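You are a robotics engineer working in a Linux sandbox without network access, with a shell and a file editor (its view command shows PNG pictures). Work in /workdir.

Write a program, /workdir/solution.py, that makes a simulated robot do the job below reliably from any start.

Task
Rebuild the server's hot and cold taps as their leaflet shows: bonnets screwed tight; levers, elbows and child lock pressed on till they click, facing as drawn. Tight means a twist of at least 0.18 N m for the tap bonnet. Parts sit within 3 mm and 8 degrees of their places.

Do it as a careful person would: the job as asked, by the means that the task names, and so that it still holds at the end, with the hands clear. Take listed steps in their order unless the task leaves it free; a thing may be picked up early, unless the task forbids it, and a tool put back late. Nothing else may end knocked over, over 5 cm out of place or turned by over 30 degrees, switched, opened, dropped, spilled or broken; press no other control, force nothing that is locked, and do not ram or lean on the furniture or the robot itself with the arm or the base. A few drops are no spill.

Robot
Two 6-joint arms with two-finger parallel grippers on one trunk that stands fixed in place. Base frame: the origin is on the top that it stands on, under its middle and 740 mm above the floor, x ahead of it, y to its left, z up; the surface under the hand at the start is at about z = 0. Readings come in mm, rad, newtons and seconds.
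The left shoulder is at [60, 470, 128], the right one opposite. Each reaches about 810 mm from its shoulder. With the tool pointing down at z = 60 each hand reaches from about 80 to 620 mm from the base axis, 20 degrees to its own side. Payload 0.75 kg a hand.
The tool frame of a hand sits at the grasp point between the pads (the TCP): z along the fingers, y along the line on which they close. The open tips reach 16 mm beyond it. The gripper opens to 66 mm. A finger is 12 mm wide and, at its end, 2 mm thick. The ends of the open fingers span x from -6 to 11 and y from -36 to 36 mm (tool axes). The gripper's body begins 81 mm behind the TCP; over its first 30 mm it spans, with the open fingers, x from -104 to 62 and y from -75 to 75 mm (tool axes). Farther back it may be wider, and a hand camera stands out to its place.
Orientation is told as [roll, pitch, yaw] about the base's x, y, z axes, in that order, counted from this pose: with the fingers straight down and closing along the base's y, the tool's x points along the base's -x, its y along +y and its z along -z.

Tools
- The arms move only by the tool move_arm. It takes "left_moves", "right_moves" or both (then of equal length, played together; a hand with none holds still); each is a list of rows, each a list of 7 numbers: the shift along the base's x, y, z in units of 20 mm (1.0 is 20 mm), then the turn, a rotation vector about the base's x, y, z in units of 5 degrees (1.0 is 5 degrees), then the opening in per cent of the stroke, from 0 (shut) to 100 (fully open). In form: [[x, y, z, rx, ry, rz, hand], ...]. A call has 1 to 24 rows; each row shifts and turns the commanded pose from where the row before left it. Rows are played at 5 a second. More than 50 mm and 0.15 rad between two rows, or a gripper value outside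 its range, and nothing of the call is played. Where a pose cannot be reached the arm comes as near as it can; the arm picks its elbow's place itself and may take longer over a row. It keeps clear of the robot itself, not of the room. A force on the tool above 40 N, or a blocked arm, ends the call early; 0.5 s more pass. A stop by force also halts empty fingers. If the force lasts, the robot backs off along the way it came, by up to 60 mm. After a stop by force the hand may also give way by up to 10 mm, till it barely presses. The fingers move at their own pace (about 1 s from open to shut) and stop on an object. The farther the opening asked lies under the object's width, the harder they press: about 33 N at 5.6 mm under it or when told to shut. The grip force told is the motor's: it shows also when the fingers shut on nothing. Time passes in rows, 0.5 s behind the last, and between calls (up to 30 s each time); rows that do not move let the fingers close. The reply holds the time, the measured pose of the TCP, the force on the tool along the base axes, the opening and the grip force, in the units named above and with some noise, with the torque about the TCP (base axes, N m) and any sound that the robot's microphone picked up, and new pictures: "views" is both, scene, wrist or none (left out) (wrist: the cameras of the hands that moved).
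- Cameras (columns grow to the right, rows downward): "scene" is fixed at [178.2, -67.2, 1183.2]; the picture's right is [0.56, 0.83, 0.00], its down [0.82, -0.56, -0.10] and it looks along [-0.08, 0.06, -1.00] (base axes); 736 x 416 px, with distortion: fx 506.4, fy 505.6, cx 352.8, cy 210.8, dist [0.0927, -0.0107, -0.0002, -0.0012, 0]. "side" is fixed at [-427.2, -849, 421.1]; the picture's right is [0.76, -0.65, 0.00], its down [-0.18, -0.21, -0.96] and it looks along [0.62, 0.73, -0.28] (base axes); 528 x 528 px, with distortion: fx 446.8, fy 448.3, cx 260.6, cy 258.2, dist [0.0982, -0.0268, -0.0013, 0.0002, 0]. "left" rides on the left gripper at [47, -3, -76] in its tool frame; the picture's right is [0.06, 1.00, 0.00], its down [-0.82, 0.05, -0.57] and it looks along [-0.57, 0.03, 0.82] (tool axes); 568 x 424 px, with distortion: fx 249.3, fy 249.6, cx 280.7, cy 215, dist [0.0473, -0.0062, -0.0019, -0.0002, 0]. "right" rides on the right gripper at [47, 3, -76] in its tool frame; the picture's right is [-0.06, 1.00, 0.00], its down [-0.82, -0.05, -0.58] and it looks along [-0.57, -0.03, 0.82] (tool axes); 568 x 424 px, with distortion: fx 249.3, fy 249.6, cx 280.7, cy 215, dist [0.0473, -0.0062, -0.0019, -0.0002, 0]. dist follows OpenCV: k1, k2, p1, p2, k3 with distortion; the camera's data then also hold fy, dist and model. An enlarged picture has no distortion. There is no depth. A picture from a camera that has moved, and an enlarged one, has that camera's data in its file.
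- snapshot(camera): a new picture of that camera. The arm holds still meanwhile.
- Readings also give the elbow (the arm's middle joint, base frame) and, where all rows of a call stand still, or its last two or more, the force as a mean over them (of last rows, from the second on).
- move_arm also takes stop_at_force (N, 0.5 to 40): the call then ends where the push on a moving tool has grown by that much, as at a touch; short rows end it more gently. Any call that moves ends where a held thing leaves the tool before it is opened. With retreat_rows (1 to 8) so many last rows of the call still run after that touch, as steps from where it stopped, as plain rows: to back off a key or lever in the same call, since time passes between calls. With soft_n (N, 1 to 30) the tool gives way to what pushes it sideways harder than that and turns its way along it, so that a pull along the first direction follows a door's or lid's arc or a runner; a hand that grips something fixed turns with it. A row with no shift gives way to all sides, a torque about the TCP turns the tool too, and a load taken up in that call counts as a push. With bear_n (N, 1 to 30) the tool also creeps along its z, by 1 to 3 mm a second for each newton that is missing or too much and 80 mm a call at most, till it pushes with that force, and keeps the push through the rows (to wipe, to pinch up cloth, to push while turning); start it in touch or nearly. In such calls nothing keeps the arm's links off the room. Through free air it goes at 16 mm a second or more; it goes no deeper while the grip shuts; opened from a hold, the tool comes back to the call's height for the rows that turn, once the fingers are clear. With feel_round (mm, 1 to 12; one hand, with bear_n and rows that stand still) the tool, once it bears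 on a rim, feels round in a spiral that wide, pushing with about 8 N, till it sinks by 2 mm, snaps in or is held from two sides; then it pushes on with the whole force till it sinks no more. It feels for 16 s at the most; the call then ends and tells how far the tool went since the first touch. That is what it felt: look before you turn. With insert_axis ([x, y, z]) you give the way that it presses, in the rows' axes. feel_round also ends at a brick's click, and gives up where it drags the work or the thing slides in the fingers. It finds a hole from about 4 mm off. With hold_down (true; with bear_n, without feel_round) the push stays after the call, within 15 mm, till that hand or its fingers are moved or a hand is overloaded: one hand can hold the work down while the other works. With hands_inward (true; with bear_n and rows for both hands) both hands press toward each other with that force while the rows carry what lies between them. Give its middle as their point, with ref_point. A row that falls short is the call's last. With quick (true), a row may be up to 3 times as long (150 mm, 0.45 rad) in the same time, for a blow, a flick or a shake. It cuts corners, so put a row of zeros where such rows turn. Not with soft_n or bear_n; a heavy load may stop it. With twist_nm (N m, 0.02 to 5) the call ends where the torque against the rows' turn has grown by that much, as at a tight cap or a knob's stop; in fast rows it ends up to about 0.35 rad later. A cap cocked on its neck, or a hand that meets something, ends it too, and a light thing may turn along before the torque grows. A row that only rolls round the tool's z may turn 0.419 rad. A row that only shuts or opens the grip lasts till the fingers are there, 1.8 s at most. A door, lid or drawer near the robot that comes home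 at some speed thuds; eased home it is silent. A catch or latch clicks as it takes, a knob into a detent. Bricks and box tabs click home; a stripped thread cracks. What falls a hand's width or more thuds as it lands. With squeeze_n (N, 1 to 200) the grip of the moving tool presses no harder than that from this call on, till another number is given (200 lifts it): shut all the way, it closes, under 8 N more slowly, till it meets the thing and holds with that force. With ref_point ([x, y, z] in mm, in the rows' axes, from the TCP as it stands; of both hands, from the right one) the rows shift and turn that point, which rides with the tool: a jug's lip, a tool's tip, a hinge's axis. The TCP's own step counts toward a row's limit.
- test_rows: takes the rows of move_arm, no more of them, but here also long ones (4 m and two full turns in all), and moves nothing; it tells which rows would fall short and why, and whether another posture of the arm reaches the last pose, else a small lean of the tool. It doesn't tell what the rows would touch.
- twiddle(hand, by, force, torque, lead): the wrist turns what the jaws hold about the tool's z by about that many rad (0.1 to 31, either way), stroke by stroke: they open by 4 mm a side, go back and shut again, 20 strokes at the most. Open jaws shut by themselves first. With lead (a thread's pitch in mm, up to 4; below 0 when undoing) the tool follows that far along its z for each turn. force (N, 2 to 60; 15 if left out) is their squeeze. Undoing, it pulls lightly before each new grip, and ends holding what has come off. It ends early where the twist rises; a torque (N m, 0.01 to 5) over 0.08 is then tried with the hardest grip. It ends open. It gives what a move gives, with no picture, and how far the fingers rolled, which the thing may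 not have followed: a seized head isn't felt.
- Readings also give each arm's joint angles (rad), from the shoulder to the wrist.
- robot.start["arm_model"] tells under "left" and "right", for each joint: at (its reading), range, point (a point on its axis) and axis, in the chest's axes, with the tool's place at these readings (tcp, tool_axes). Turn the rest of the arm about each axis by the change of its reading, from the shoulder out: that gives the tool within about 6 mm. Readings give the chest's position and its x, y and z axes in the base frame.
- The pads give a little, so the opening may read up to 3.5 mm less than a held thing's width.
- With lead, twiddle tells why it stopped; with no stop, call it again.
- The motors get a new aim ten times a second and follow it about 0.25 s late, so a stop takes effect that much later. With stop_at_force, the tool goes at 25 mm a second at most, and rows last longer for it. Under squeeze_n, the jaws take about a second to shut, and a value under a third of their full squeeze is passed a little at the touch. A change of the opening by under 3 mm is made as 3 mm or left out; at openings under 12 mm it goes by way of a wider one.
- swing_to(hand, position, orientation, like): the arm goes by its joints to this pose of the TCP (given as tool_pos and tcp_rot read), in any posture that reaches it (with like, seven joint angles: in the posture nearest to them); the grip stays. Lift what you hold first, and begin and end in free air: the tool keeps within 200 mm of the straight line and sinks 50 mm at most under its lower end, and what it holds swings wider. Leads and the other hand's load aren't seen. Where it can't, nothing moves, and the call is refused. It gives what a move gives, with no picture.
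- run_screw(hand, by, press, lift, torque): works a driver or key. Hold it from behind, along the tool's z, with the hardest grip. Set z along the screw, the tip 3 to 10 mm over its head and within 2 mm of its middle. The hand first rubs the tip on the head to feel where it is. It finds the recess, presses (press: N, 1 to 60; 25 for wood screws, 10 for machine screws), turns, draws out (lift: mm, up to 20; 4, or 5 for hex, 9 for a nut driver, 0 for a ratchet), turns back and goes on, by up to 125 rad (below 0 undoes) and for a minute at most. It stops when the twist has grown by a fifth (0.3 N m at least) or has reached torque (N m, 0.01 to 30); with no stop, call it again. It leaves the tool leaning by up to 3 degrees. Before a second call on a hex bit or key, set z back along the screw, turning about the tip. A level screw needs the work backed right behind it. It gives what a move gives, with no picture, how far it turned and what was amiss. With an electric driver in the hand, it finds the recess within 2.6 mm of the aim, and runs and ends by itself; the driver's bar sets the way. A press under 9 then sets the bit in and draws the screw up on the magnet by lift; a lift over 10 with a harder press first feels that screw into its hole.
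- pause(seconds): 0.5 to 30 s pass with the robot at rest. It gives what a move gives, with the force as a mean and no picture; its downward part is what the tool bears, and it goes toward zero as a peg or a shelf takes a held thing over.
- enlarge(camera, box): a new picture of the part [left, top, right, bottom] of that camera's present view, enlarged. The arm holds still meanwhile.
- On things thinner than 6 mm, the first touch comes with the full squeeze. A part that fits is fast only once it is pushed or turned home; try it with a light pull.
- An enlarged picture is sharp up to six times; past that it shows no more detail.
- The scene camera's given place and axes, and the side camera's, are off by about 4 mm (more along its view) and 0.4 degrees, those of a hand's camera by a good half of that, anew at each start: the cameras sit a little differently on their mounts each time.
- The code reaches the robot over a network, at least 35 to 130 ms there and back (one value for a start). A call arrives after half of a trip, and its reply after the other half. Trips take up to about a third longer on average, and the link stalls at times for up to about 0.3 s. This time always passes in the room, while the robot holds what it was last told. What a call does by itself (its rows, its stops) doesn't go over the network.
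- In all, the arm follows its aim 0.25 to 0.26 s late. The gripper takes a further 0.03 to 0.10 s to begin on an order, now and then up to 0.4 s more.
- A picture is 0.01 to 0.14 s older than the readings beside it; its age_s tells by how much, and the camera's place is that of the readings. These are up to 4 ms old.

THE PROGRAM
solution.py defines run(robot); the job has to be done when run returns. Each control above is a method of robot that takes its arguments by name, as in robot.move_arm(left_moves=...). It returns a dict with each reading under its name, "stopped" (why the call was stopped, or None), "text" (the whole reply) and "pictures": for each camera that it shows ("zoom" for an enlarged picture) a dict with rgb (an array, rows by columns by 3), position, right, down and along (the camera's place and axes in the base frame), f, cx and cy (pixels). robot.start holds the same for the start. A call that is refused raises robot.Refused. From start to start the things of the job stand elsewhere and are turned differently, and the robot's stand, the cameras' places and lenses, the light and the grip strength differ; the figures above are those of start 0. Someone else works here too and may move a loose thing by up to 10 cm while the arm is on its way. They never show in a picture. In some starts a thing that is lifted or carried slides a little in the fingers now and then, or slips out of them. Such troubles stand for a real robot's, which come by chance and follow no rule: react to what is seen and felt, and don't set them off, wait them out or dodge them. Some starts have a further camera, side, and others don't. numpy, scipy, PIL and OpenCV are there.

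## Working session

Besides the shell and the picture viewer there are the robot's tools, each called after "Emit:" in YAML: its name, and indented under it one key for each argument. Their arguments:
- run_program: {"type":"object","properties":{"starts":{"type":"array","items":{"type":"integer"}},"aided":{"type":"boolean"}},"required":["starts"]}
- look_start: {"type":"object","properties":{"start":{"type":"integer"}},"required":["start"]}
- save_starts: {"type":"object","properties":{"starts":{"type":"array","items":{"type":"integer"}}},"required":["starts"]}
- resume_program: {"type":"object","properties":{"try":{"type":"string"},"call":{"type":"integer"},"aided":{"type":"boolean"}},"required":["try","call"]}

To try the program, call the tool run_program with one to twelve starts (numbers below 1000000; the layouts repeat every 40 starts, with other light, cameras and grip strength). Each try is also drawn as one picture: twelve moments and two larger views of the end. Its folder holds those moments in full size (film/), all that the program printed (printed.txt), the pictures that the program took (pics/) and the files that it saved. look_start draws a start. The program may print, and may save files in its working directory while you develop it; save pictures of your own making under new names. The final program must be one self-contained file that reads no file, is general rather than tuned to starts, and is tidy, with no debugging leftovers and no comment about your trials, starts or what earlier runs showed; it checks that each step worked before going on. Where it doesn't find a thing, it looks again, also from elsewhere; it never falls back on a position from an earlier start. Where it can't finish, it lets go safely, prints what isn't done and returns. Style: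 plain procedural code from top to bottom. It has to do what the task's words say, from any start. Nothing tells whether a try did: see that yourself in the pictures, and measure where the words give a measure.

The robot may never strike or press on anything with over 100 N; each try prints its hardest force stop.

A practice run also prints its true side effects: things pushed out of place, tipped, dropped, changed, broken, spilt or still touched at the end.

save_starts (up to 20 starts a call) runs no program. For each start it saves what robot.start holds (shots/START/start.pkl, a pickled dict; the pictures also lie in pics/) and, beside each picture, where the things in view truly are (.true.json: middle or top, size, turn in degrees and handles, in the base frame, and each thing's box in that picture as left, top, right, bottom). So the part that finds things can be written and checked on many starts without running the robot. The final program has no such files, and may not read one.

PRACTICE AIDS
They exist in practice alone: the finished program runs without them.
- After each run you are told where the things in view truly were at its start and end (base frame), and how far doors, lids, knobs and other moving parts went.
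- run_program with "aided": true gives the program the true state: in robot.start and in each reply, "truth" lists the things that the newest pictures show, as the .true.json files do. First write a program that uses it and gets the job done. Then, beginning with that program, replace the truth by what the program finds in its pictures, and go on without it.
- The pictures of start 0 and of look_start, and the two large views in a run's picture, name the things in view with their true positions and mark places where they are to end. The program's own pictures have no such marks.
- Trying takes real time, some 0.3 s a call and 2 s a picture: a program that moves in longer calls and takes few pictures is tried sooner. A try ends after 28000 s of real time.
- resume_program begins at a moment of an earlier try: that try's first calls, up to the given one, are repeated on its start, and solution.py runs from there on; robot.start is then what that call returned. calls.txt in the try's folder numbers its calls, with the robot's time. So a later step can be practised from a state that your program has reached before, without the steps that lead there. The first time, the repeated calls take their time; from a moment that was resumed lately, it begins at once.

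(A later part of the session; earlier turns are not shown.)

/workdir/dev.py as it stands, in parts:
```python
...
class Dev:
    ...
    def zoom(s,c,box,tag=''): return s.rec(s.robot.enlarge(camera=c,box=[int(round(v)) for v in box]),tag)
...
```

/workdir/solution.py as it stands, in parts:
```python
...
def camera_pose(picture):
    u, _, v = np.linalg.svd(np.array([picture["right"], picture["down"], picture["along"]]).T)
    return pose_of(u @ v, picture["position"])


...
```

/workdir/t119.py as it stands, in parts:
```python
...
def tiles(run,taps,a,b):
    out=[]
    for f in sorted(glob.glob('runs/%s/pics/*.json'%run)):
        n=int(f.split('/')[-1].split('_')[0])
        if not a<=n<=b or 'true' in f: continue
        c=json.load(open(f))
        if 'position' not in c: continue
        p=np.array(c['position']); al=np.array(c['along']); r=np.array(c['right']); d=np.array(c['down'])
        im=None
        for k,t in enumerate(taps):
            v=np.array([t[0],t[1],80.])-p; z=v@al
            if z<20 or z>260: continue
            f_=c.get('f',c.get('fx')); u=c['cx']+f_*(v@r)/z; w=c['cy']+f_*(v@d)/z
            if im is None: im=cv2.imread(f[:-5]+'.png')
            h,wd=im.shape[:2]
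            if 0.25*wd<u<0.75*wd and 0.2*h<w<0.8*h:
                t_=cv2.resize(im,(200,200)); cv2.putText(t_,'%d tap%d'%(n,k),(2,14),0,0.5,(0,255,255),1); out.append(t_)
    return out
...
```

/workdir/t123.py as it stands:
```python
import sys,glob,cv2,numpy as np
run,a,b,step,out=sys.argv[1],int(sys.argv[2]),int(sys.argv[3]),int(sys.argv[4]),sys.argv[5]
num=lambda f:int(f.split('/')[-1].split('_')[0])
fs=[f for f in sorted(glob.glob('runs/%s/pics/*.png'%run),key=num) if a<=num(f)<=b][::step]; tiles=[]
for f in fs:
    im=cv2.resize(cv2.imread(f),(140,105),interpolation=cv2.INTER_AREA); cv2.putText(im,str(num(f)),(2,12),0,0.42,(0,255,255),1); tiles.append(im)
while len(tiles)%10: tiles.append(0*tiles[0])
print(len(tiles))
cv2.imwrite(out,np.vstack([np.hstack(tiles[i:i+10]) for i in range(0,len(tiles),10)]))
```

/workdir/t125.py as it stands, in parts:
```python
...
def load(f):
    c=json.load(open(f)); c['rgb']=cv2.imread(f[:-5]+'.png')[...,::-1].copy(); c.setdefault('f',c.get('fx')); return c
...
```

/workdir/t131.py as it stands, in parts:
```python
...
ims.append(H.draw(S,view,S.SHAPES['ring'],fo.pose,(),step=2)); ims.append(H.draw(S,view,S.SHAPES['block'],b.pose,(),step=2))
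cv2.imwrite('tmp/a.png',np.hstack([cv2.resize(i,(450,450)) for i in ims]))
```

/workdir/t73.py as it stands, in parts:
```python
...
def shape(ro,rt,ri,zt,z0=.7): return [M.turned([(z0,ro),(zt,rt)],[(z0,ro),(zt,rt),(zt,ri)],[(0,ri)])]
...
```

Emit:
run_program:
  starts: [2168,2138,2139,2140,2141,2142,2143,2144,2145,2146,2147,2148]
  aided: false

```text
start 2168: the program ran to its end; ended at 1458 s after 1024 calls; force stops 0; side effects: none; picture: runs/086_start2168/film.png
truly, at the start (base frame, mm): valve cup middle [219.0, -21.0, 10.0], turned 167.0 degrees; valve stem middle [92.0, -54.0, 26.0], turned -141.0 degrees; valve spring middle [464.0, 233.0, 8.0], turned 21.0 degrees; sealing ring middle [379.0, 208.0, 21.0], turned -101.0 degrees; valve cup middle [283.0, -382.0, 10.0], turned 32.0 degrees; valve stem middle [454.0, -84.0, 26.0], turned 143.0 degrees; valve spring middle [278.0, -206.0, 8.0], turned 99.0 degrees; sealing ring middle [404.0, -352.0, 21.0], turned -105.0 degrees; tap bonnet middle [222.0, -144.0, 12.0], turned -131.0 degrees; red tap lever middle [154.0, -346.0, 13.0], turned 60.0 degrees; inlet elbow middle [137.0, 99.0, 8.0], turned 63.0 degrees; tap bonnet middle [206.0, -266.0, 12.0], turned -165.0 degrees; blue tap lever middle [315.0, 351.0, 10.0], turned -35.0 degrees; inlet elbow middle [114.0, -197.0, 8.0], turned -114.0 degrees; child lock button middle [117.0, -7.0, 7.0], turned -63.0 degrees; tap parts block middle [370.0, 161.0, 10.0], turned -101.0 degrees
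truly, at the end (base frame, mm): valve cup middle [292.0, -12.0, 60.0], turned -168.0 degrees; valve stem middle [292.0, -12.0, 82.0], turned -145.0 degrees; valve spring middle [292.0, -12.0, 81.0], turned -20.0 degrees; sealing ring middle [293.0, -12.0, 69.0], turned -112.0 degrees; valve cup middle [292.0, -108.0, 60.0], turned 85.0 degrees; valve stem middle [292.0, -108.0, 82.0], turned 162.0 degrees; valve spring middle [293.0, -109.0, 81.0], turned 117.0 degrees; sealing ring middle [291.0, -108.0, 69.0], turned -60.0 degrees; tap bonnet middle [292.0, -108.0, 83.0], turned 171.0 degrees; red tap lever middle [272.0, -13.0, 108.0], turned -87.0 degrees; inlet elbow middle [364.0, -108.0, 78.0], turned -89.0 degrees; tap bonnet middle [292.0, -12.0, 83.0], turned 177.0 degrees; blue tap lever middle [271.0, -108.0, 104.0], turned -90.0 degrees; inlet elbow middle [364.0, -12.0, 78.0], turned -88.0 degrees; child lock button middle [292.0, -12.0, 121.0], turned -47.0 degrees; tap parts block middle [417.0, -305.0, 10.0], turned -105.0 degrees
Both taps are rebuilt.

start 2138: the program ran to its end; ended at 1630 s after 1027 calls; force stops 1, the hardest at 40 N; side effects: none; picture: runs/086_start2138/film.png
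truly, at the start (base frame, mm): valve cup middle [277.0, -58.0, 10.0], turned 155.0 degrees; valve stem middle [469.0, 483.0, 26.0], turned -145.0 degrees; valve spring middle [241.0, 324.0, 8.0], turned -47.0 degrees; sealing ring middle [372.0, 407.0, 21.0], turned -100.0 degrees; valve cup middle [518.0, -166.0, 10.0], turned 148.0 degrees; valve stem middle [281.0, -5.0, 26.0], turned -123.0 degrees; valve spring middle [214.0, -165.0, 8.0], turned 145.0 degrees; sealing ring middle [433.0, -175.0, 21.0], turned -99.0 degrees; tap bonnet middle [444.0, 382.0, 12.0], turned 25.0 degrees; red tap lever middle [347.0, -146.0, 13.0], turned 108.0 degrees; inlet elbow middle [479.0, 185.0, 8.0], turned -70.0 degrees; tap bonnet middle [328.0, -209.0, 12.0], turned 74.0 degrees; blue tap lever middle [214.0, 114.0, 10.0], turned -122.0 degrees; inlet elbow middle [336.0, -69.0, 8.0], turned 110.0 degrees; child lock button middle [138.0, 11.0, 7.0], turned 111.0 degrees; tap parts block middle [441.0, -128.0, 10.0], turned -99.0 degrees
truly, at the end (base frame, mm): valve cup middle [342.0, 138.0, 60.0], turned -167.0 degrees; valve stem middle [342.0, 42.0, 82.0], turned 164.0 degrees; valve spring middle [341.0, 137.0, 81.0], turned -49.0 degrees; sealing ring middle [342.0, 138.0, 69.0], turned -140.0 degrees; valve cup middle [342.0, 42.0, 60.0], turned 169.0 degrees; valve stem middle [342.0, 138.0, 82.0], turned -94.0 degrees; valve spring middle [341.0, 42.0, 81.0], turned 144.0 degrees; sealing ring middle [343.0, 41.0, 69.0], turned 32.0 degrees; tap bonnet middle [342.0, 138.0, 83.0], turned -4.0 degrees; red tap lever middle [322.0, 138.0, 108.0], turned -90.0 degrees; inlet elbow middle [414.0, 138.0, 78.0], turned -91.0 degrees; tap bonnet middle [342.0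, 42.0, 83.0], turned 93.0 degrees; blue tap lever middle [322.0, 42.0, 104.0], turned -90.0 degrees; inlet elbow middle [414.0, 41.0, 78.0], turned -94.0 degrees; child lock button middle [342.0, 138.0, 121.0], turned 141.0 degrees; tap parts block middle [364.0, 360.0, 10.0], turned -100.0 degrees
Both taps are rebuilt.

start 2139: the program ran to its end; ended at 1241 s after 871 calls; force stops 0; side effects: none; picture: runs/086_start2139/film.png
truly, at the start (base frame, mm): valve cup middle [161.0, 174.0, 10.0], turned 112.0 degrees; valve stem middle [271.0, -91.0, 26.0], turned -98.0 degrees; valve spring middle [468.0, 134.0, 8.0], turned 1.0 degrees; sealing ring middle [436.0, 295.0, 21.0], turned -70.0 degrees; valve cup middle [237.0, -55.0, 10.0], turned -88.0 degrees; valve stem middle [439.0, -150.0, 26.0], turned -156.0 degrees; valve spring middle [478.0, -40.0, 8.0], turned -19.0 degrees; sealing ring middle [377.0, -336.0, 21.0], turned -83.0 degrees; tap bonnet middle [342.0, 176.0, 12.0], turned -95.0 degrees; red tap lever middle [253.0, 38.0, 13.0], turned -64.0 degrees; inlet elbow middle [189.0, -34.0, 8.0], turned -10.0 degrees; tap bonnet middle [567.0, -248.0, 12.0], turned 3.0 degrees; blue tap lever middle [327.0, 254.0, 10.0], turned 81.0 degrees; inlet elbow middle [281.0, -178.0, 8.0], turned 43.0 degrees; child lock button middle [147.0, -250.0, 7.0], turned -79.0 degrees; tap parts block middle [371.0, -288.0, 10.0], turned -83.0 degrees
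truly, at the end (base frame, mm): valve cup middle [342.0, 38.0, 60.0], turned 132.0 degrees; valve stem middle [342.0, 38.0, 82.0], turned -105.0 degrees; valve spring middle [342.0, 39.0, 81.0], turned -15.0 degrees; sealing ring middle [343.0, 39.0, 69.0], turned -85.0 degrees; valve cup middle [341.0, -58.0, 60.0], turned -114.0 degrees; valve stem middle [341.0, -58.0, 82.0], turned -138.0 degrees; valve spring middle [341.0, -57.0, 81.0], turned -30.0 degrees; sealing ring middle [341.0, -58.0, 69.0], turned -34.0 degrees; tap bonnet middle [342.0, 38.0, 83.0], turned -127.0 degrees; red tap lever middle [322.0, 37.0, 108.0], turned -86.0 degrees; inlet elbow middle [414.0, 38.0, 78.0], turned -91.0 degrees; tap bonnet middle [342.0, -58.0, 83.0], turned 49.0 degrees; blue tap lever middle [322.0, -57.0, 104.0], turned -92.0 degrees; inlet elbow middle [414.0, -58.0, 78.0], turned -89.0 degrees; child lock button middle [342.0, 38.0, 121.0], turned -91.0 degrees; tap parts block middle [372.0, -288.0, 10.0], turned -83.0 degrees
Both taps are rebuilt.

start 2140: the program ran to its end; ended at 1485 s after 968 calls; force stops 0; side effects: none; picture: runs/086_start2140/film.png
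truly, at the start (base frame, mm): valve cup middle [426.0, 117.0, 10.0], turned 79.0 degrees; valve stem middle [428.0, -77.0, 26.0], turned -177.0 degrees; valve spring middle [326.0, 371.0, 8.0], turned -18.0 degrees; sealing ring middle [357.0, 308.0, 21.0], turned -83.0 degrees; valve cup middle [160.0, 81.0, 10.0], turned -80.0 degrees; valve stem middle [155.0, 6.0, 26.0], turned -41.0 degrees; valve spring middle [253.0, -240.0, 8.0], turned -151.0 degrees; sealing ring middle [422.0, -245.0, 21.0], turned -86.0 degrees; tap bonnet middle [260.0, 279.0, 12.0], turned -154.0 degrees; red tap lever middle [335.0, -205.0, 13.0], turned 49.0 degrees; inlet elbow middle [437.0, 266.0, 8.0], turned -72.0 degrees; tap bonnet middle [284.0, -132.0, 12.0], turned 122.0 degrees; blue tap lever middle [188.0, 185.0, 10.0], turned 149.0 degrees; inlet elbow middle [92.0, -304.0, 8.0], turned -98.0 degrees; child lock button middle [163.0, -325.0, 7.0], turned -87.0 degrees; tap parts block middle [419.0, -197.0, 10.0], turned -86.0 degrees
truly, at the end (base frame, mm): valve cup middle [292.0, 89.0, 60.0], turned 46.0 degrees; valve stem middle [292.0, -9.0, 82.0], turned -167.0 degrees; valve spring middle [291.0, 88.0, 81.0], turned -63.0 degrees; sealing ring middle [292.0, 88.0, 69.0], turned -96.0 degrees; valve cup middle [292.0, -8.0, 60.0], turned -69.0 degrees; valve spring middle [292.0, -8.0, 81.0], turned -146.0 degrees; sealing ring middle [291.0, -8.0, 69.0], turned -41.0 degrees; tap bonnet middle [292.0, 88.0, 83.0], turned -166.0 degrees; red tap lever middle [272.0, 87.0, 108.0], turned -88.0 degrees; inlet elbow middle [364.0, 88.0, 78.0], turned -90.0 degrees; tap bonnet middle [292.0, -8.0, 83.0], turned 66.0 degrees; blue tap lever middle [271.0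, -8.0, 104.0], turned -90.0 degrees; inlet elbow middle [364.0, -9.0, 78.0], turned -93.0 degrees; child lock button middle [292.0, 88.0, 121.0], turned 154.0 degrees; tap parts block middle [363.0, 260.0, 10.0], turned -83.0 degrees
Both taps are rebuilt.

start 2141: the program ran to its end; ended at 1430 s after 930 calls; force stops 0; side effects: none; picture: runs/086_start2141/film.png
truly, at the start (base frame, mm): valve cup middle [389.0, 228.0, 10.0], turned 2.0 degrees; valve stem middle [101.0, 41.0, 26.0], turned 169.0 degrees; valve spring middle [77.0, 263.0, 8.0], turned -114.0 degrees; sealing ring middle [279.0, 311.0, 21.0], turned -90.0 degrees; valve cup middle [257.0, -374.0, 10.0], turned -143.0 degrees; valve stem middle [296.0, -256.0, 34.0], turned -143.0 degrees; valve spring middle [198.0, -320.0, 8.0], turned -13.0 degrees; sealing ring middle [326.0, -309.0, 21.0], turned -80.0 degrees; tap bonnet middle [232.0, 142.0, 12.0], turned 95.0 degrees; red tap lever middle [134.0, -91.0, 13.0], turned 128.0 degrees; inlet elbow middle [147.0, 104.0, 8.0], turned -63.0 degrees; tap bonnet middle [191.0, -188.0, 12.0], turned 69.0 degrees; blue tap lever middle [174.0, 260.0, 10.0], turned 65.0 degrees; inlet elbow middle [-14.0, -141.0, 8.0], turned -144.0 degrees; child lock button middle [58.0, -238.0, 7.0], turned 175.0 degrees; tap leaflet middle [529.0, -61.0, 133.0], turned -84.0 degrees
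truly, at the end (base frame, mm): valve cup middle [242.0, 38.0, 60.0], turned -39.0 degrees; valve stem middle [242.0, 38.0, 82.0], turned -132.0 degrees; valve spring middle [241.0, 38.0, 81.0], turned -82.0 degrees; sealing ring middle [243.0, 39.0, 69.0], turned -119.0 degrees; valve cup middle [242.0, -58.0, 60.0], turned -107.0 degrees; valve stem middle [242.0, -57.0, 82.0], turned -141.0 degrees; valve spring middle [241.0, -56.0, 81.0], turned -3.0 degrees; sealing ring middle [242.0, -59.0, 69.0], turned -34.0 degrees; tap bonnet middle [242.0, 38.0, 83.0], turned 96.0 degrees; red tap lever middle [222.0, 38.0, 108.0], turned -89.0 degrees; inlet elbow middle [314.0, 38.0, 78.0], turned -92.0 degrees; tap bonnet middle [242.0, -58.0, 83.0], turned 70.0 degrees; blue tap lever middle [221.0, -58.0, 104.0], turned -89.0 degrees; inlet elbow middle [314.0, -58.0, 78.0], turned -92.0 degrees; child lock button middle [242.0, 38.0, 121.0], turned 157.0 degrees; tap parts block middle [279.0, 263.0, 10.0], turned -90.0 degrees
Both taps are rebuilt.

start 2142: the program ran to its end; ended at 1568 s after 1054 calls; force stops 1, the hardest at 47 N; side effects: none; picture: runs/086_start2142/film.png
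truly, at the start (base frame, mm): valve cup middle [258.0, -81.0, 10.0], turned -3.0 degrees; valve stem middle [193.0, 243.0, 26.0], turned -176.0 degrees; valve spring middle [405.0, 96.0, 6.0], turned 85.0 degrees; sealing ring middle [320.0, 421.0, 21.0], turned -108.0 degrees; valve cup middle [217.0, -256.0, 10.0], turned -31.0 degrees; valve stem middle [56.0, -201.0, 26.0], turned -148.0 degrees; valve spring middle [232.0, -168.0, 8.0], turned 68.0 degrees; sealing ring middle [329.0, -174.0, 21.0], turned -97.0 degrees; tap bonnet middle [410.0, 366.0, 12.0], turned 177.0 degrees; red tap lever middle [237.0, -313.0, 13.0], turned -63.0 degrees; inlet elbow middle [456.0, 425.0, 8.0], turned 21.0 degrees; tap bonnet middle [476.0, -114.0, 12.0], turned -147.0 degrees; blue tap lever middle [180.0, 300.0, 10.0], turned 98.0 degrees; inlet elbow middle [161.0, -119.0, 8.0], turned -94.0 degrees; child lock button middle [144.0, 25.0, 7.0], turned -17.0 degrees; tap parts block middle [335.0, -126.0, 10.0], turned -97.0 degrees
truly, at the end (base frame, mm): valve cup middle [292.0, 138.0, 60.0], turned -14.0 degrees; valve stem middle [292.0, 138.0, 82.0], turned -170.0 degrees; valve spring middle [292.0, 140.0, 81.0], turned 109.0 degrees; sealing ring middle [292.0, 138.0, 69.0], turned -136.0 degrees; valve cup middle [292.0, 42.0, 60.0], turned -35.0 degrees; valve stem middle [292.0, 42.0, 82.0], turned -166.0 degrees; valve spring middle [291.0, 43.0, 81.0], turned 84.0 degrees; sealing ring middle [291.0, 41.0, 69.0], turned -33.0 degrees; tap bonnet middle [292.0, 138.0, 83.0], turned 129.0 degrees; red tap lever middle [272.0, 138.0, 108.0], turned -90.0 degrees; inlet elbow middle [364.0, 138.0, 78.0], turned -90.0 degrees; tap bonnet middle [292.0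, 42.0, 83.0], turned -132.0 degrees; blue tap lever middle [272.0, 41.0, 104.0], turned -87.0 degrees; inlet elbow middle [364.0, 42.0, 78.0], turned -91.0 degrees; child lock button middle [292.0, 138.0, 121.0], turned -3.0 degrees; tap parts block middle [306.0, 375.0, 10.0], turned -108.0 degrees
Both taps are rebuilt.

start 2143: the program ran to its end; ended at 1331 s after 892 calls; force stops 0; side effects: none; picture: runs/086_start2143/film.png
truly, at the start (base frame, mm): valve cup middle [384.0, 266.0, 10.0], turned -131.0 degrees; valve stem middle [275.0, -39.0, 30.0], turned 97.0 degrees; valve spring middle [143.0, 157.0, 8.0], turned -159.0 degrees; sealing ring middle [303.0, 339.0, 21.0], turned -85.0 degrees; valve cup middle [144.0, -344.0, 10.0], turned 57.0 degrees; valve stem middle [157.0, 119.0, 26.0], turned -68.0 degrees; valve spring middle [142.0, -247.0, 8.0], turned 130.0 degrees; sealing ring middle [245.0, -263.0, 21.0], turned -74.0 degrees; tap bonnet middle [362.0, 432.0, 12.0], turned 143.0 degrees; red tap lever middle [90.0, 144.0, 13.0], turned -160.0 degrees; inlet elbow middle [278.0, 472.0, 8.0], turned -164.0 degrees; tap bonnet middle [87.0, 8.0, 12.0], turned 102.0 degrees; blue tap lever middle [223.0, 236.0, 10.0], turned -146.0 degrees; inlet elbow middle [369.0, -329.0, 8.0], turned -11.0 degrees; child lock button middle [171.0, -27.0, 7.0], turned 31.0 degrees; tap parts block middle [232.0, -217.0, 10.0], turned -74.0 degrees
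truly, at the end (base frame, mm): valve cup middle [242.0, 88.0, 60.0], turned -166.0 degrees; valve stem middle [241.0, -8.0, 82.0], turned -178.0 degrees; valve spring middle [243.0, 89.0, 81.0], turned -157.0 degrees; sealing ring middle [243.0, 88.0, 69.0], turned -118.0 degrees; valve cup middle [242.0, -8.0, 60.0], turned 58.0 degrees; valve stem middle [242.0, 88.0, 82.0], turned -52.0 degrees; valve spring middle [242.0, -8.0, 81.0], turned 117.0 degrees; sealing ring middle [241.0, -8.0, 69.0], turned -46.0 degrees; tap bonnet middle [242.0, -8.0, 83.0], turned 29.0 degrees; red tap lever middle [221.0, 88.0, 108.0], turned -89.0 degrees; inlet elbow middle [314.0, 88.0, 78.0], turned -89.0 degrees; tap bonnet middle [242.0, 88.0, 83.0], turned 58.0 degrees; blue tap lever middle [221.0, -8.0, 104.0], turned -90.0 degrees; inlet elbow middle [314.0, -8.0, 78.0], turned -89.0 degrees; child lock button middle [242.0, 88.0, 121.0], turned 60.0 degrees; tap parts block middle [307.0, 291.0, 10.0], turned -85.0 degrees
Both taps are rebuilt.

start 2144: the program ran to its end; ended at 1479 s after 946 calls; force stops 2, the hardest at 40 N; side effects: none; picture: runs/086_start2144/film.png
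truly, at the start (base frame, mm): valve cup middle [471.0, 220.0, 10.0], turned 2.0 degrees; valve stem middle [482.0, -2.0, 26.0], turned -110.0 degrees; valve spring middle [483.0, 66.0, 8.0], turned -105.0 degrees; sealing ring middle [327.0, 294.0, 21.0], turned -60.0 degrees; valve cup middle [241.0, -168.0, 10.0], turned -123.0 degrees; valve stem middle [356.0, -339.0, 26.0], turned -160.0 degrees; valve spring middle [346.0, -228.0, 8.0], turned 31.0 degrees; sealing ring middle [495.0, -187.0, 21.0], turned -99.0 degrees; tap bonnet middle [185.0, 5.0, 12.0], turned 57.0 degrees; red tap lever middle [505.0, -312.0, 13.0], turned 35.0 degrees; inlet elbow middle [369.0, 119.0, 10.0], turned 34.0 degrees; tap bonnet middle [338.0, -277.0, 12.0], turned -25.0 degrees; blue tap lever middle [208.0, 190.0, 10.0], turned 146.0 degrees; inlet elbow middle [154.0, -118.0, 8.0], turned 154.0 degrees; child lock button middle [446.0, -250.0, 7.0], turned -152.0 degrees; tap parts block middle [351.0, 252.0, 10.0], turned -60.0 degrees
truly, at the end (base frame, mm): valve cup middle [342.0, 38.0, 60.0], turned -35.0 degrees; valve stem middle [342.0, 38.0, 82.0], turned -99.0 degrees; valve spring middle [342.0, 38.0, 81.0], turned -127.0 degrees; sealing ring middle [343.0, 37.0, 69.0], turned -32.0 degrees; valve cup middle [342.0, -58.0, 60.0], turned -131.0 degrees; valve stem middle [342.0, -58.0, 82.0], turned -132.0 degrees; valve spring middle [341.0, -58.0, 81.0], turned 37.0 degrees; sealing ring middle [342.0, -58.0, 69.0], turned -68.0 degrees; tap bonnet middle [342.0, 38.0, 83.0], turned 42.0 degrees; red tap lever middle [322.0, 38.0, 108.0], turned -89.0 degrees; inlet elbow middle [414.0, -58.0, 78.0], turned -90.0 degrees; tap bonnet middle [342.0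, -58.0, 83.0], turned -9.0 degrees; blue tap lever middle [321.0, -58.0, 104.0], turned -91.0 degrees; inlet elbow middle [414.0, 38.0, 78.0], turned -91.0 degrees; child lock button middle [342.0, 38.0, 121.0], turned -121.0 degrees; tap parts block middle [350.0, 252.0, 10.0], turned -60.0 degrees
Both taps are rebuilt.

start 2145: the program ran to its end; ended at 1296 s after 892 calls; force stops 0; side effects: none; picture: runs/086_start2145/film.png
truly, at the start (base frame, mm): valve cup middle [74.0, 159.0, 10.0], turned -91.0 degrees; valve stem middle [388.0, 183.0, 26.0], turned -140.0 degrees; valve spring middle [169.0, 234.0, 8.0], turned 22.0 degrees; sealing ring middle [289.0, 359.0, 21.0], turned -96.0 degrees; valve cup middle [385.0, -372.0, 10.0], turned -46.0 degrees; valve stem middle [219.0, -231.0, 26.0], turned -17.0 degrees; valve spring middle [109.0, 103.0, 8.0], turned 138.0 degrees; sealing ring middle [387.0, -267.0, 21.0], turned -117.0 degrees; tap bonnet middle [440.0, 191.0, 12.0], turned -129.0 degrees; red tap lever middle [205.0, -82.0, 13.0], turned -15.0 degrees; inlet elbow middle [144.0, 154.0, 8.0], turned -66.0 degrees; tap bonnet middle [236.0, -279.0, 12.0], turned -98.0 degrees; blue tap lever middle [171.0, 358.0, 10.0], turned -6.0 degrees; inlet elbow middle [208.0, 132.0, 8.0], turned 104.0 degrees; child lock button middle [450.0, -55.0, 7.0], turned -3.0 degrees; tap parts block middle [409.0, -224.0, 10.0], turned -117.0 degrees
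truly, at the end (base frame, mm): valve cup middle [292.0, 88.0, 60.0], turned -59.0 degrees; valve stem middle [292.0, 88.0, 82.0], turned -160.0 degrees; valve spring middle [291.0, 87.0, 81.0], turned 32.0 degrees; sealing ring middle [292.0, 88.0, 69.0], turned -110.0 degrees; valve cup middle [292.0, -9.0, 60.0], turned -3.0 degrees; valve stem middle [292.0, -8.0, 82.0], turned -17.0 degrees; valve spring middle [292.0, -9.0, 81.0], turned 151.0 degrees; sealing ring middle [292.0, -7.0, 69.0], turned -79.0 degrees; tap bonnet middle [292.0, 88.0, 83.0], turned -159.0 degrees; red tap lever middle [271.0, 88.0, 108.0], turned -90.0 degrees; inlet elbow middle [364.0, 88.0, 78.0], turned -91.0 degrees; tap bonnet middle [292.0, -8.0, 83.0], turned -102.0 degrees; blue tap lever middle [272.0, -8.0, 104.0], turned -89.0 degrees; inlet elbow middle [364.0, -9.0, 78.0], turned -94.0 degrees; child lock button middle [292.0, 88.0, 121.0], turned 9.0 degrees; tap parts block middle [284.0, 311.0, 10.0], turned -96.0 degrees
Both taps are rebuilt.

start 2146: the program ran to its end; ended at 1526 s after 1025 calls; force stops 0; side effects: none; picture: runs/086_start2146/film.png
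truly, at the start (base frame, mm): valve cup middle [136.0, 140.0, 10.0], turned -111.0 degrees; valve stem middle [283.0, 366.0, 26.0], turned -32.0 degrees; valve spring middle [290.0, 86.0, 6.0], turned 85.0 degrees; sealing ring middle [473.0, 362.0, 21.0], turned -111.0 degrees; valve cup middle [205.0, 20.0, 10.0], turned 81.0 degrees; valve stem middle [312.0, 224.0, 26.0], turned 15.0 degrees; valve spring middle [300.0, -71.0, 8.0], turned 98.0 degrees; sealing ring middle [402.0, -237.0, 21.0], turned -99.0 degrees; tap bonnet middle [349.0, 281.0, 12.0], turned -38.0 degrees; red tap lever middle [272.0, -165.0, 13.0], turned 10.0 degrees; inlet elbow middle [444.0, 111.0, 10.0], turned -15.0 degrees; tap bonnet middle [76.0, -122.0, 12.0], turned 175.0 degrees; blue tap lever middle [231.0, 172.0, 10.0], turned 175.0 degrees; inlet elbow middle [470.0, -6.0, 8.0], turned 32.0 degrees; child lock button middle [459.0, -75.0, 7.0], turned -32.0 degrees; tap parts block middle [410.0, -190.0, 10.0], turned -99.0 degrees
truly, at the end (base frame, mm): valve cup middle [342.0, 138.0, 60.0], turned -96.0 degrees; valve stem middle [342.0, 42.0, 82.0], turned -63.0 degrees; valve spring middle [343.0, 138.0, 81.0], turned 37.0 degrees; sealing ring middle [343.0, 138.0, 69.0], turned -140.0 degrees; valve cup middle [342.0, 42.0, 60.0], turned 98.0 degrees; valve stem middle [342.0, 137.0, 82.0], turned 15.0 degrees; valve spring middle [341.0, 42.0, 81.0], turned 98.0 degrees; sealing ring middle [342.0, 41.0, 69.0], turned 4.0 degrees; tap bonnet middle [342.0, 138.0, 83.0], turned -59.0 degrees; red tap lever middle [322.0, 138.0, 108.0], turned -90.0 degrees; inlet elbow middle [414.0, 138.0, 78.0], turned -91.0 degrees; tap bonnet middle [342.0, 42.0, 83.0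], turned 175.0 degrees; blue tap lever middle [322.0, 41.0, 104.0], turned -87.0 degrees; inlet elbow middle [414.0, 42.0, 78.0], turned -90.0 degrees; child lock button middle [342.0, 138.0, 121.0], turned 26.0 degrees; tap parts block middle [456.0, 317.0, 10.0], turned -111.0 degrees
Both taps are rebuilt.

start 2147: the program ran to its end; ended at 1338 s after 933 calls; force stops 1, the hardest at 40 N; side effects: none; picture: runs/086_start2147/film.png
truly, at the start (base frame, mm): valve cup middle [440.0, 426.0, 10.0], turned 107.0 degrees; valve stem middle [450.0, 276.0, 26.0], turned 151.0 degrees; valve spring middle [429.0, 191.0, 8.0], turned -79.0 degrees; sealing ring middle [365.0, 323.0, 21.0], turned -90.0 degrees; valve cup middle [155.0, -103.0, 10.0], turned 28.0 degrees; valve stem middle [305.0, -50.0, 30.0], turned 90.0 degrees; valve spring middle [236.0, -392.0, 8.0], turned -175.0 degrees; sealing ring middle [317.0, -239.0, 21.0], turned -100.0 degrees; tap bonnet middle [216.0, 66.0, 12.0], turned -97.0 degrees; red tap lever middle [231.0, -44.0, 13.0], turned -168.0 degrees; inlet elbow middle [301.0, 291.0, 8.0], turned 154.0 degrees; tap bonnet middle [411.0, -250.0, 12.0], turned 55.0 degrees; blue tap lever middle [436.0, 82.0, 10.0], turned 77.0 degrees; inlet elbow middle [166.0, -11.0, 8.0], turned -143.0 degrees; child lock button middle [431.0, -153.0, 7.0], turned 147.0 degrees; tap parts block middle [325.0, -192.0, 10.0], turned -100.0 degrees
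truly, at the end (base frame, mm): valve cup middle [292.0, 88.0, 60.0], turned 52.0 degrees; valve stem middle [292.0, -8.0, 82.0], turned 121.0 degrees; valve spring middle [292.0, 88.0, 81.0], turned -112.0 degrees; sealing ring middle [292.0, 89.0, 69.0], turned -105.0 degrees; valve cup middle [292.0, -8.0, 60.0], turned 12.0 degrees; valve spring middle [291.0, -8.0, 81.0], turned -128.0 degrees; sealing ring middle [292.0, -9.0, 69.0], turned -66.0 degrees; tap bonnet middle [292.0, 88.0, 83.0], turned -51.0 degrees; red tap lever middle [272.0, 88.0, 108.0], turned -90.0 degrees; inlet elbow middle [364.0, 88.0, 78.0], turned -90.0 degrees; tap bonnet middle [292.0, -8.0, 83.0], turned 53.0 degrees; blue tap lever middle [272.0, -8.0, 104.0], turned -92.0 degrees; inlet elbow middle [364.0, -8.0, 78.0], turned -91.0 degrees; child lock button middle [292.0, 88.0, 121.0], turned 176.0 degrees; tap parts block middle [365.0, 275.0, 10.0], turned -90.0 degrees; tap parts block middle [325.0, -192.0, 10.0], turned -100.0 degrees
Both taps are rebuilt.

start 2148: the program ran to its end; ended at 1454 s after 1024 calls; force stops 1, the hardest at 40 N; side effects: none; picture: runs/086_start2148/film.png
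truly, at the start (base frame, mm): valve cup middle [317.0, 205.0, 10.0], turned -70.0 degrees; valve stem middle [203.0, 165.0, 26.0], turned -93.0 degrees; valve spring middle [420.0, 322.0, 8.0], turned 113.0 degrees; sealing ring middle [389.0, 238.0, 21.0], turned -60.0 degrees; valve cup middle [195.0, -166.0, 10.0], turned 20.0 degrees; valve stem middle [472.0, -37.0, 26.0], turned 105.0 degrees; valve spring middle [154.0, -86.0, 8.0], turned 129.0 degrees; sealing ring middle [349.0, -343.0, 21.0], turned -109.0 degrees; tap bonnet middle [255.0, 196.0, 12.0], turned 59.0 degrees; red tap lever middle [213.0, -320.0, 13.0], turned 45.0 degrees; inlet elbow middle [171.0, -7.0, 8.0], turned 71.0 degrees; tap bonnet middle [122.0, -258.0, 12.0], turned -170.0 degrees; blue tap lever middle [263.0, -15.0, 10.0], turned -46.0 degrees; inlet elbow middle [498.0, -258.0, 8.0], turned 49.0 degrees; child lock button middle [302.0, -439.0, 7.0], turned 134.0 degrees; tap parts block middle [413.0, 197.0, 10.0], turned -60.0 degrees
truly, at the end (base frame, mm): valve cup middle [341.0, -12.0, 60.0], turned -83.0 degrees; valve stem middle [341.0, -12.0, 82.0], turned -97.0 degrees; sealing ring middle [342.0, -12.0, 69.0], turned -27.0 degrees; valve cup middle [342.0, -108.0, 60.0], turned 14.0 degrees; valve stem middle [341.0, -108.0, 82.0], turned 104.0 degrees; valve spring middle [342.0, -108.0, 81.0], turned 102.0 degrees; sealing ring middle [341.0, -109.0, 69.0], turned -61.0 degrees; tap bonnet middle [342.0, -12.0, 83.0], turned 28.0 degrees; red tap lever middle [322.0, -14.0, 108.0], turned -85.0 degrees; inlet elbow middle [414.0, -108.0, 78.0], turned -90.0 degrees; tap bonnet middle [342.0, -108.0, 83.0], turned 143.0 degrees; blue tap lever middle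 [322.0, -107.0, 104.0], turned -91.0 degrees; inlet elbow middle [414.0, -12.0, 78.0], turned -90.0 degrees; child lock button middle [342.0, -12.0, 122.0], turned -171.0 degrees; tap parts block middle [365.0, -298.0, 10.0], turned -109.0 degrees
Both taps are rebuilt.
```

```bash
cd /workdir && cp cand_086.py good_086.py && cat > t133.py <<'EOF'
import sys,glob,json,cv2,numpy as np
num=lambda f:int(f.split('/')[-1].split('_')[0])
rows=[]
for run,P in (('086_start2140',(292,88,85)),('086_start2147',(292,88,85)),('086_start2148',(342,-12,85))):
    P=np.array(P,float); out=[]
    for f in sorted(glob.glob('runs/%s/pics/*.json'%run),key=num):
        c=json.load(open(f)); n=num(f)
        if not 70<=n<=560 or c['position'][2]>500: continue
        p=np.array(c['position']); v=P-p; z=v@c['along']
        if z<20 or z>220: continue
        u=c['cx']+c['f']*(v@c['right'])/z; w=c['cy']+c['f']*(v@c['down'])/z
        im=cv2.imread(f[:-5]+'.png'); h,wd=im.shape[:2]
        if 0.15*wd<u<0.85*wd and 0.15*h<w<0.85*h:
            s=2*38*c['f']/z/140; M=np.array([[s,0,u-70*s],[0,s,w-70*s]])
            t=cv2.warpAffine(im,M,(140,140),flags=cv2.WARP_INVERSE_MAP|cv2.INTER_CUBIC); cv2.putText(t,'%s %d'%(run[-4:],n),(2,12),0,0.42,(0,255,255),1); out.append(t)
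    out=[out[i] for i in np.linspace(0,len(out)-1,20).round().astype(int)]
    rows+=[np.hstack(out[:10]),np.hstack(out[10:])]
cv2.imwrite('tmp/a.png',np.vstack(rows))
EOF
./py t133.py
```

```text
(no output)
```

View /workdir/tmp/a.png

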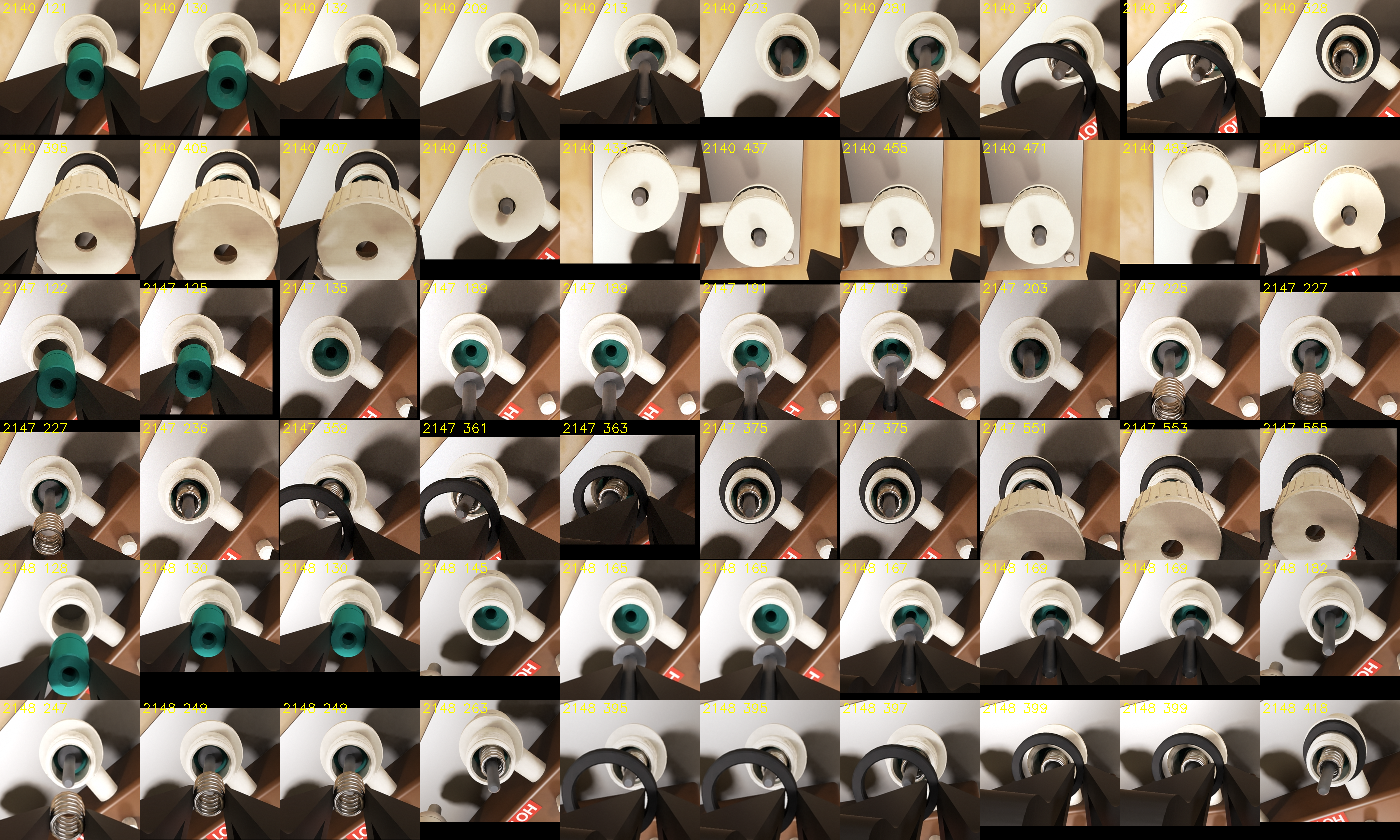

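```bash
cd /workdir && grep -n "pause" -B6 solution.py | sed -n 1,40p; cat > t134.py <<'EOF'
import glob,json
num=lambda f:int(f.split('/')[-1].split('_')[0])
for run in sorted(glob.glob('runs/086_*')):
    calls=[l.split() for l in open(run+'/calls.txt')]
    pauses=[(c[0],c[1]) for c in calls if c[-1]=='pause']
    over=[num(f) for f in sorted(glob.glob(run+'/pics/*zoom.json'),key=num) if json.load(open(f))['position'][2]>900]
    groups=[n for i,n in enumerate(over) if i==0 or n-over[i-1]>3]
    print(run[-4:],len(calls),'pauses',pauses,'overhead searches at',groups)
EOF
./py t134.py; head -3 runs/086_start2142/calls.txt; grep -v -E "s (move_arm|swing_to|enlarge|snapshot)$" runs/086_start2142/calls.txt | head
```

```text
779-
780-def shut(job, arm, squeeze):
781-    """Shuts the fingers and waits till they hold."""
782-    set_grip(job, arm, 0, squeeze_n=squeeze)
783-    for _ in range(3):
784-        if job.reply[arm.hand + "_gripper_force"] < 0.6 * min(squeeze, 25):
785:            take_readings(job, job.robot.pause(seconds=0.6))
786-
787-
788-def holds_something(job, arm):
789-    """Waits till the shutting fingers stand, and tells whether there is something between them."""
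790-    for _ in range(8):
791-        width = arm.width
792:        take_readings(job, job.robot.pause(seconds=0.6))
2138 1027 pauses [('65', '112.8'), ('433', '642.3'), ('493', '713.4'), ('523', '756.2'), ('589', '876.1'), ('816', '1321.7'), ('912', '1482.8'), ('951', '1533.3')] overhead searches at []
2139 871 pauses [('201', '288.8'), ('480', '676.2'), ('602', '854.2'), ('700', '999.9')] overhead searches at [43]
2140 968 pauses [('62', '105.8'), ('397', '558.1'), ('486', '691.8'), ('667', '1004.9'), ('764', '1202.2')] overhead searches at [46]
2141 930 pauses [('58', '108.4'), ('91', '155.6'), ('92', '156.8'), ('346', '504.6'), ('392', '575.7'), ('548', '816.7'), ('564', '848.6'), ('635', '979.4'), ('741', '1156.4'), ('786', '1223.2')] overhead searches at [44]
2142 1054 pauses [('302', '442.9'), ('422', '595.7'), ('484', '695.4'), ('574', '806.3'), ('604', '848.2'), ('620', '880.0'), ('653', '944.0'), ('668', '966.4'), ('720', '1044.6'), ('748', '1084.7'), ('933', '1415.8')] overhead searches at [47]
2143 892 pauses [('64', '105.0'), ('373', '541.0'), ('488', '693.7'), ('535', '764.1'), ('566', '826.2'), ('701', '1071.9'), ('765', '1162.6'), ('853', '1276.3')] overhead searches at [45]
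2144 946 pauses [('71', '126.9'), ('120', '203.3'), ('246', '356.9'), ('491', '712.0'), ('725', '1166.9'), ('752', '1203.7'), ('799', '1262.9'), ('862', '1356.0')] overhead searches at []
2145 892 pauses [('62', '105.4'), ('769', '1125.8')] overhead searches at [44]
2146 1025 pauses [('96', '142.7'), ('97', '143.9'), ('340', '468.4'), ('415', '591.8'), ('492', '691.6'), ('564', '815.0'), ('626', '887.8'), ('783', '1209.3'), ('904', '1369.5'), ('951', '1433.6')] overhead searches at [45]
2147 933 pauses [('94', '148.6'), ('347', '473.2'), ('409', '572.0'), ('430', '607.4'), ('522', '719.8'), ('540', '752.2'), ('665', '946.6'), ('797', '1154.1'), ('844', '1210.3')] overhead searches at [46]
2148 1024 pauses [('286', '403.1'), ('712', '1023.2'), ('778', '1127.0'), ('824', '1194.9'), ('838', '1210.5'), ('853', '1227.7')] overhead searches at [45, 267]
2168 1024 pauses [('218', '301.6'), ('446', '584.0'), ('500', '679.8'), ('554', '742.5'), ('601', '809.3')] overhead searches at [46]
1 1.0 s swing_to
2 5.0 s move_arm
3 5.9 s swing_to
302 442.9 s pause
422 595.7 s pause
484 695.4 s pause
574 806.3 s pause
604 848.2 s pause
620 880.0 s pause
653 944.0 s pause
668 966.4 s pause
720 1044.6 s pause
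748 1084.7 s pause
```

```bash
cd /workdir && ./py t123.py 086_start2148 225 400 1 tmp/a.png && ./py t123.py 086_start2142 60 1200 4 tmp/b.png
```

```text
60
50
```

View /workdir/tmp/a.png

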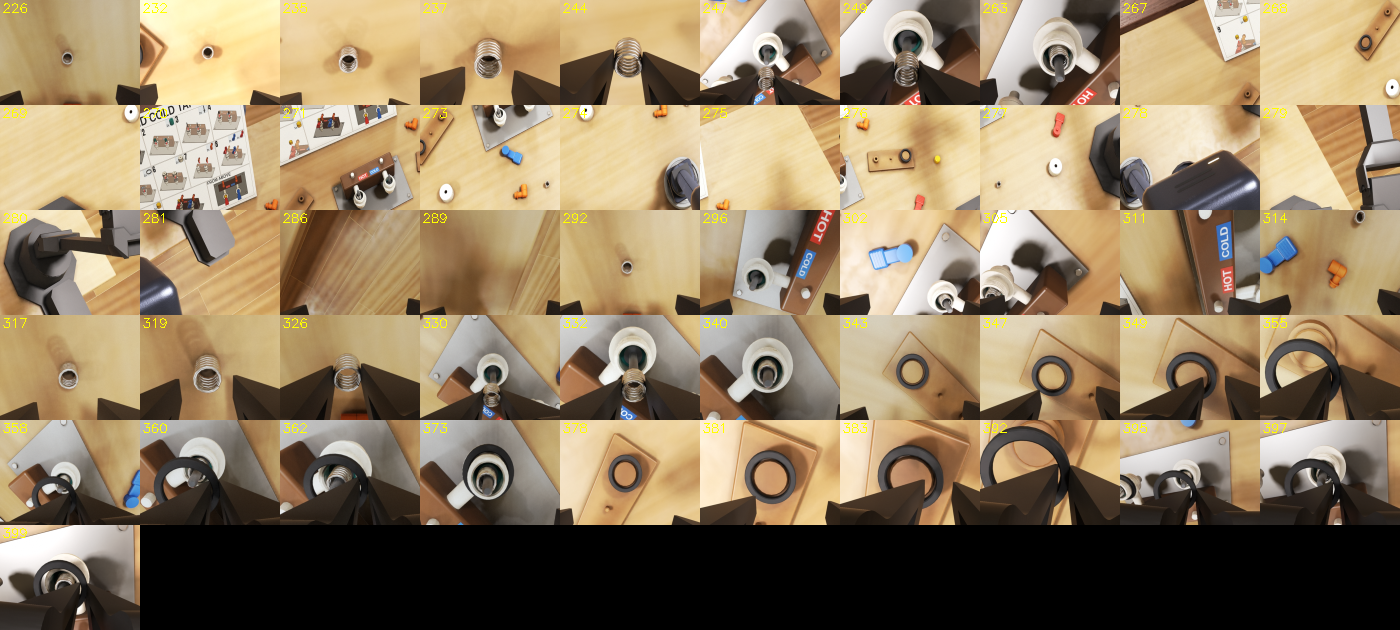

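View /workdir/tmp/b.png

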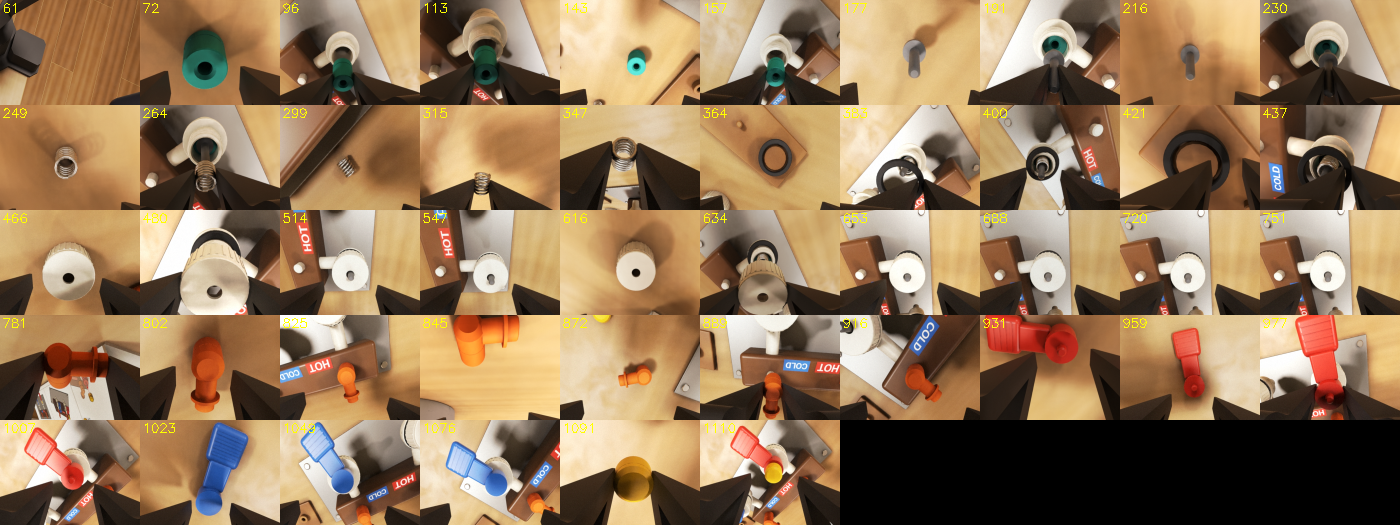

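```bash
cd /workdir && cmp solution.py runs/086_start2148/solution.py && echo "same as tested" && wc -l solution.py && grep -nE "open\(|pickle|truth|imwrite|harness|devrun|TODO|debug" solution.py; grep -n "print(" solution.py; head -14 solution.py
```

```text
same as tested
2579 solution.py
1217:def footprint(name):
1228:    size, near = footprint(name) * scale / shrink, np.ones((5, 5), np.uint8)
1274:    return any(distance_to(piece, way_up).min() < footprint(part.kind) / 2 + 20
1283:    reach, coiled = 6 + 0.45 * footprint(name), name == "spring" and rest == LYING
1363:            return gap < (0.7 * footprint(part.kind) if part.kind in KINDS else 60)
1549:                   for piece, _ in obstacles(job, [part])], 0) - footprint(part.kind) / 2
1881:    view = hand_view(job, arm, round_about(middle, footprint(part.kind) / 2 + 15 + reach))
2573:        print(hindrance, "Not done:", ", ".join(kinds_to_do(job)))
2575:        print("Both taps are rebuilt.")
2579:        print(f"The arms could not be parked: {trouble}")
"""Rebuilds the server's hot and cold taps as their leaflet shows.

Things are located by fitting their outlines to the edges in pictures. The tap unit itself
serves to calibrate both arms. Lengths are in mm; a pose is a 4 x 4 matrix in the base frame.
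"""
from collections import Counter
from itertools import product
from types import SimpleNamespace as Record

import cv2
import numpy as np
from scipy.optimize import least_squares
from scipy.spatial.transform import Rotation
```

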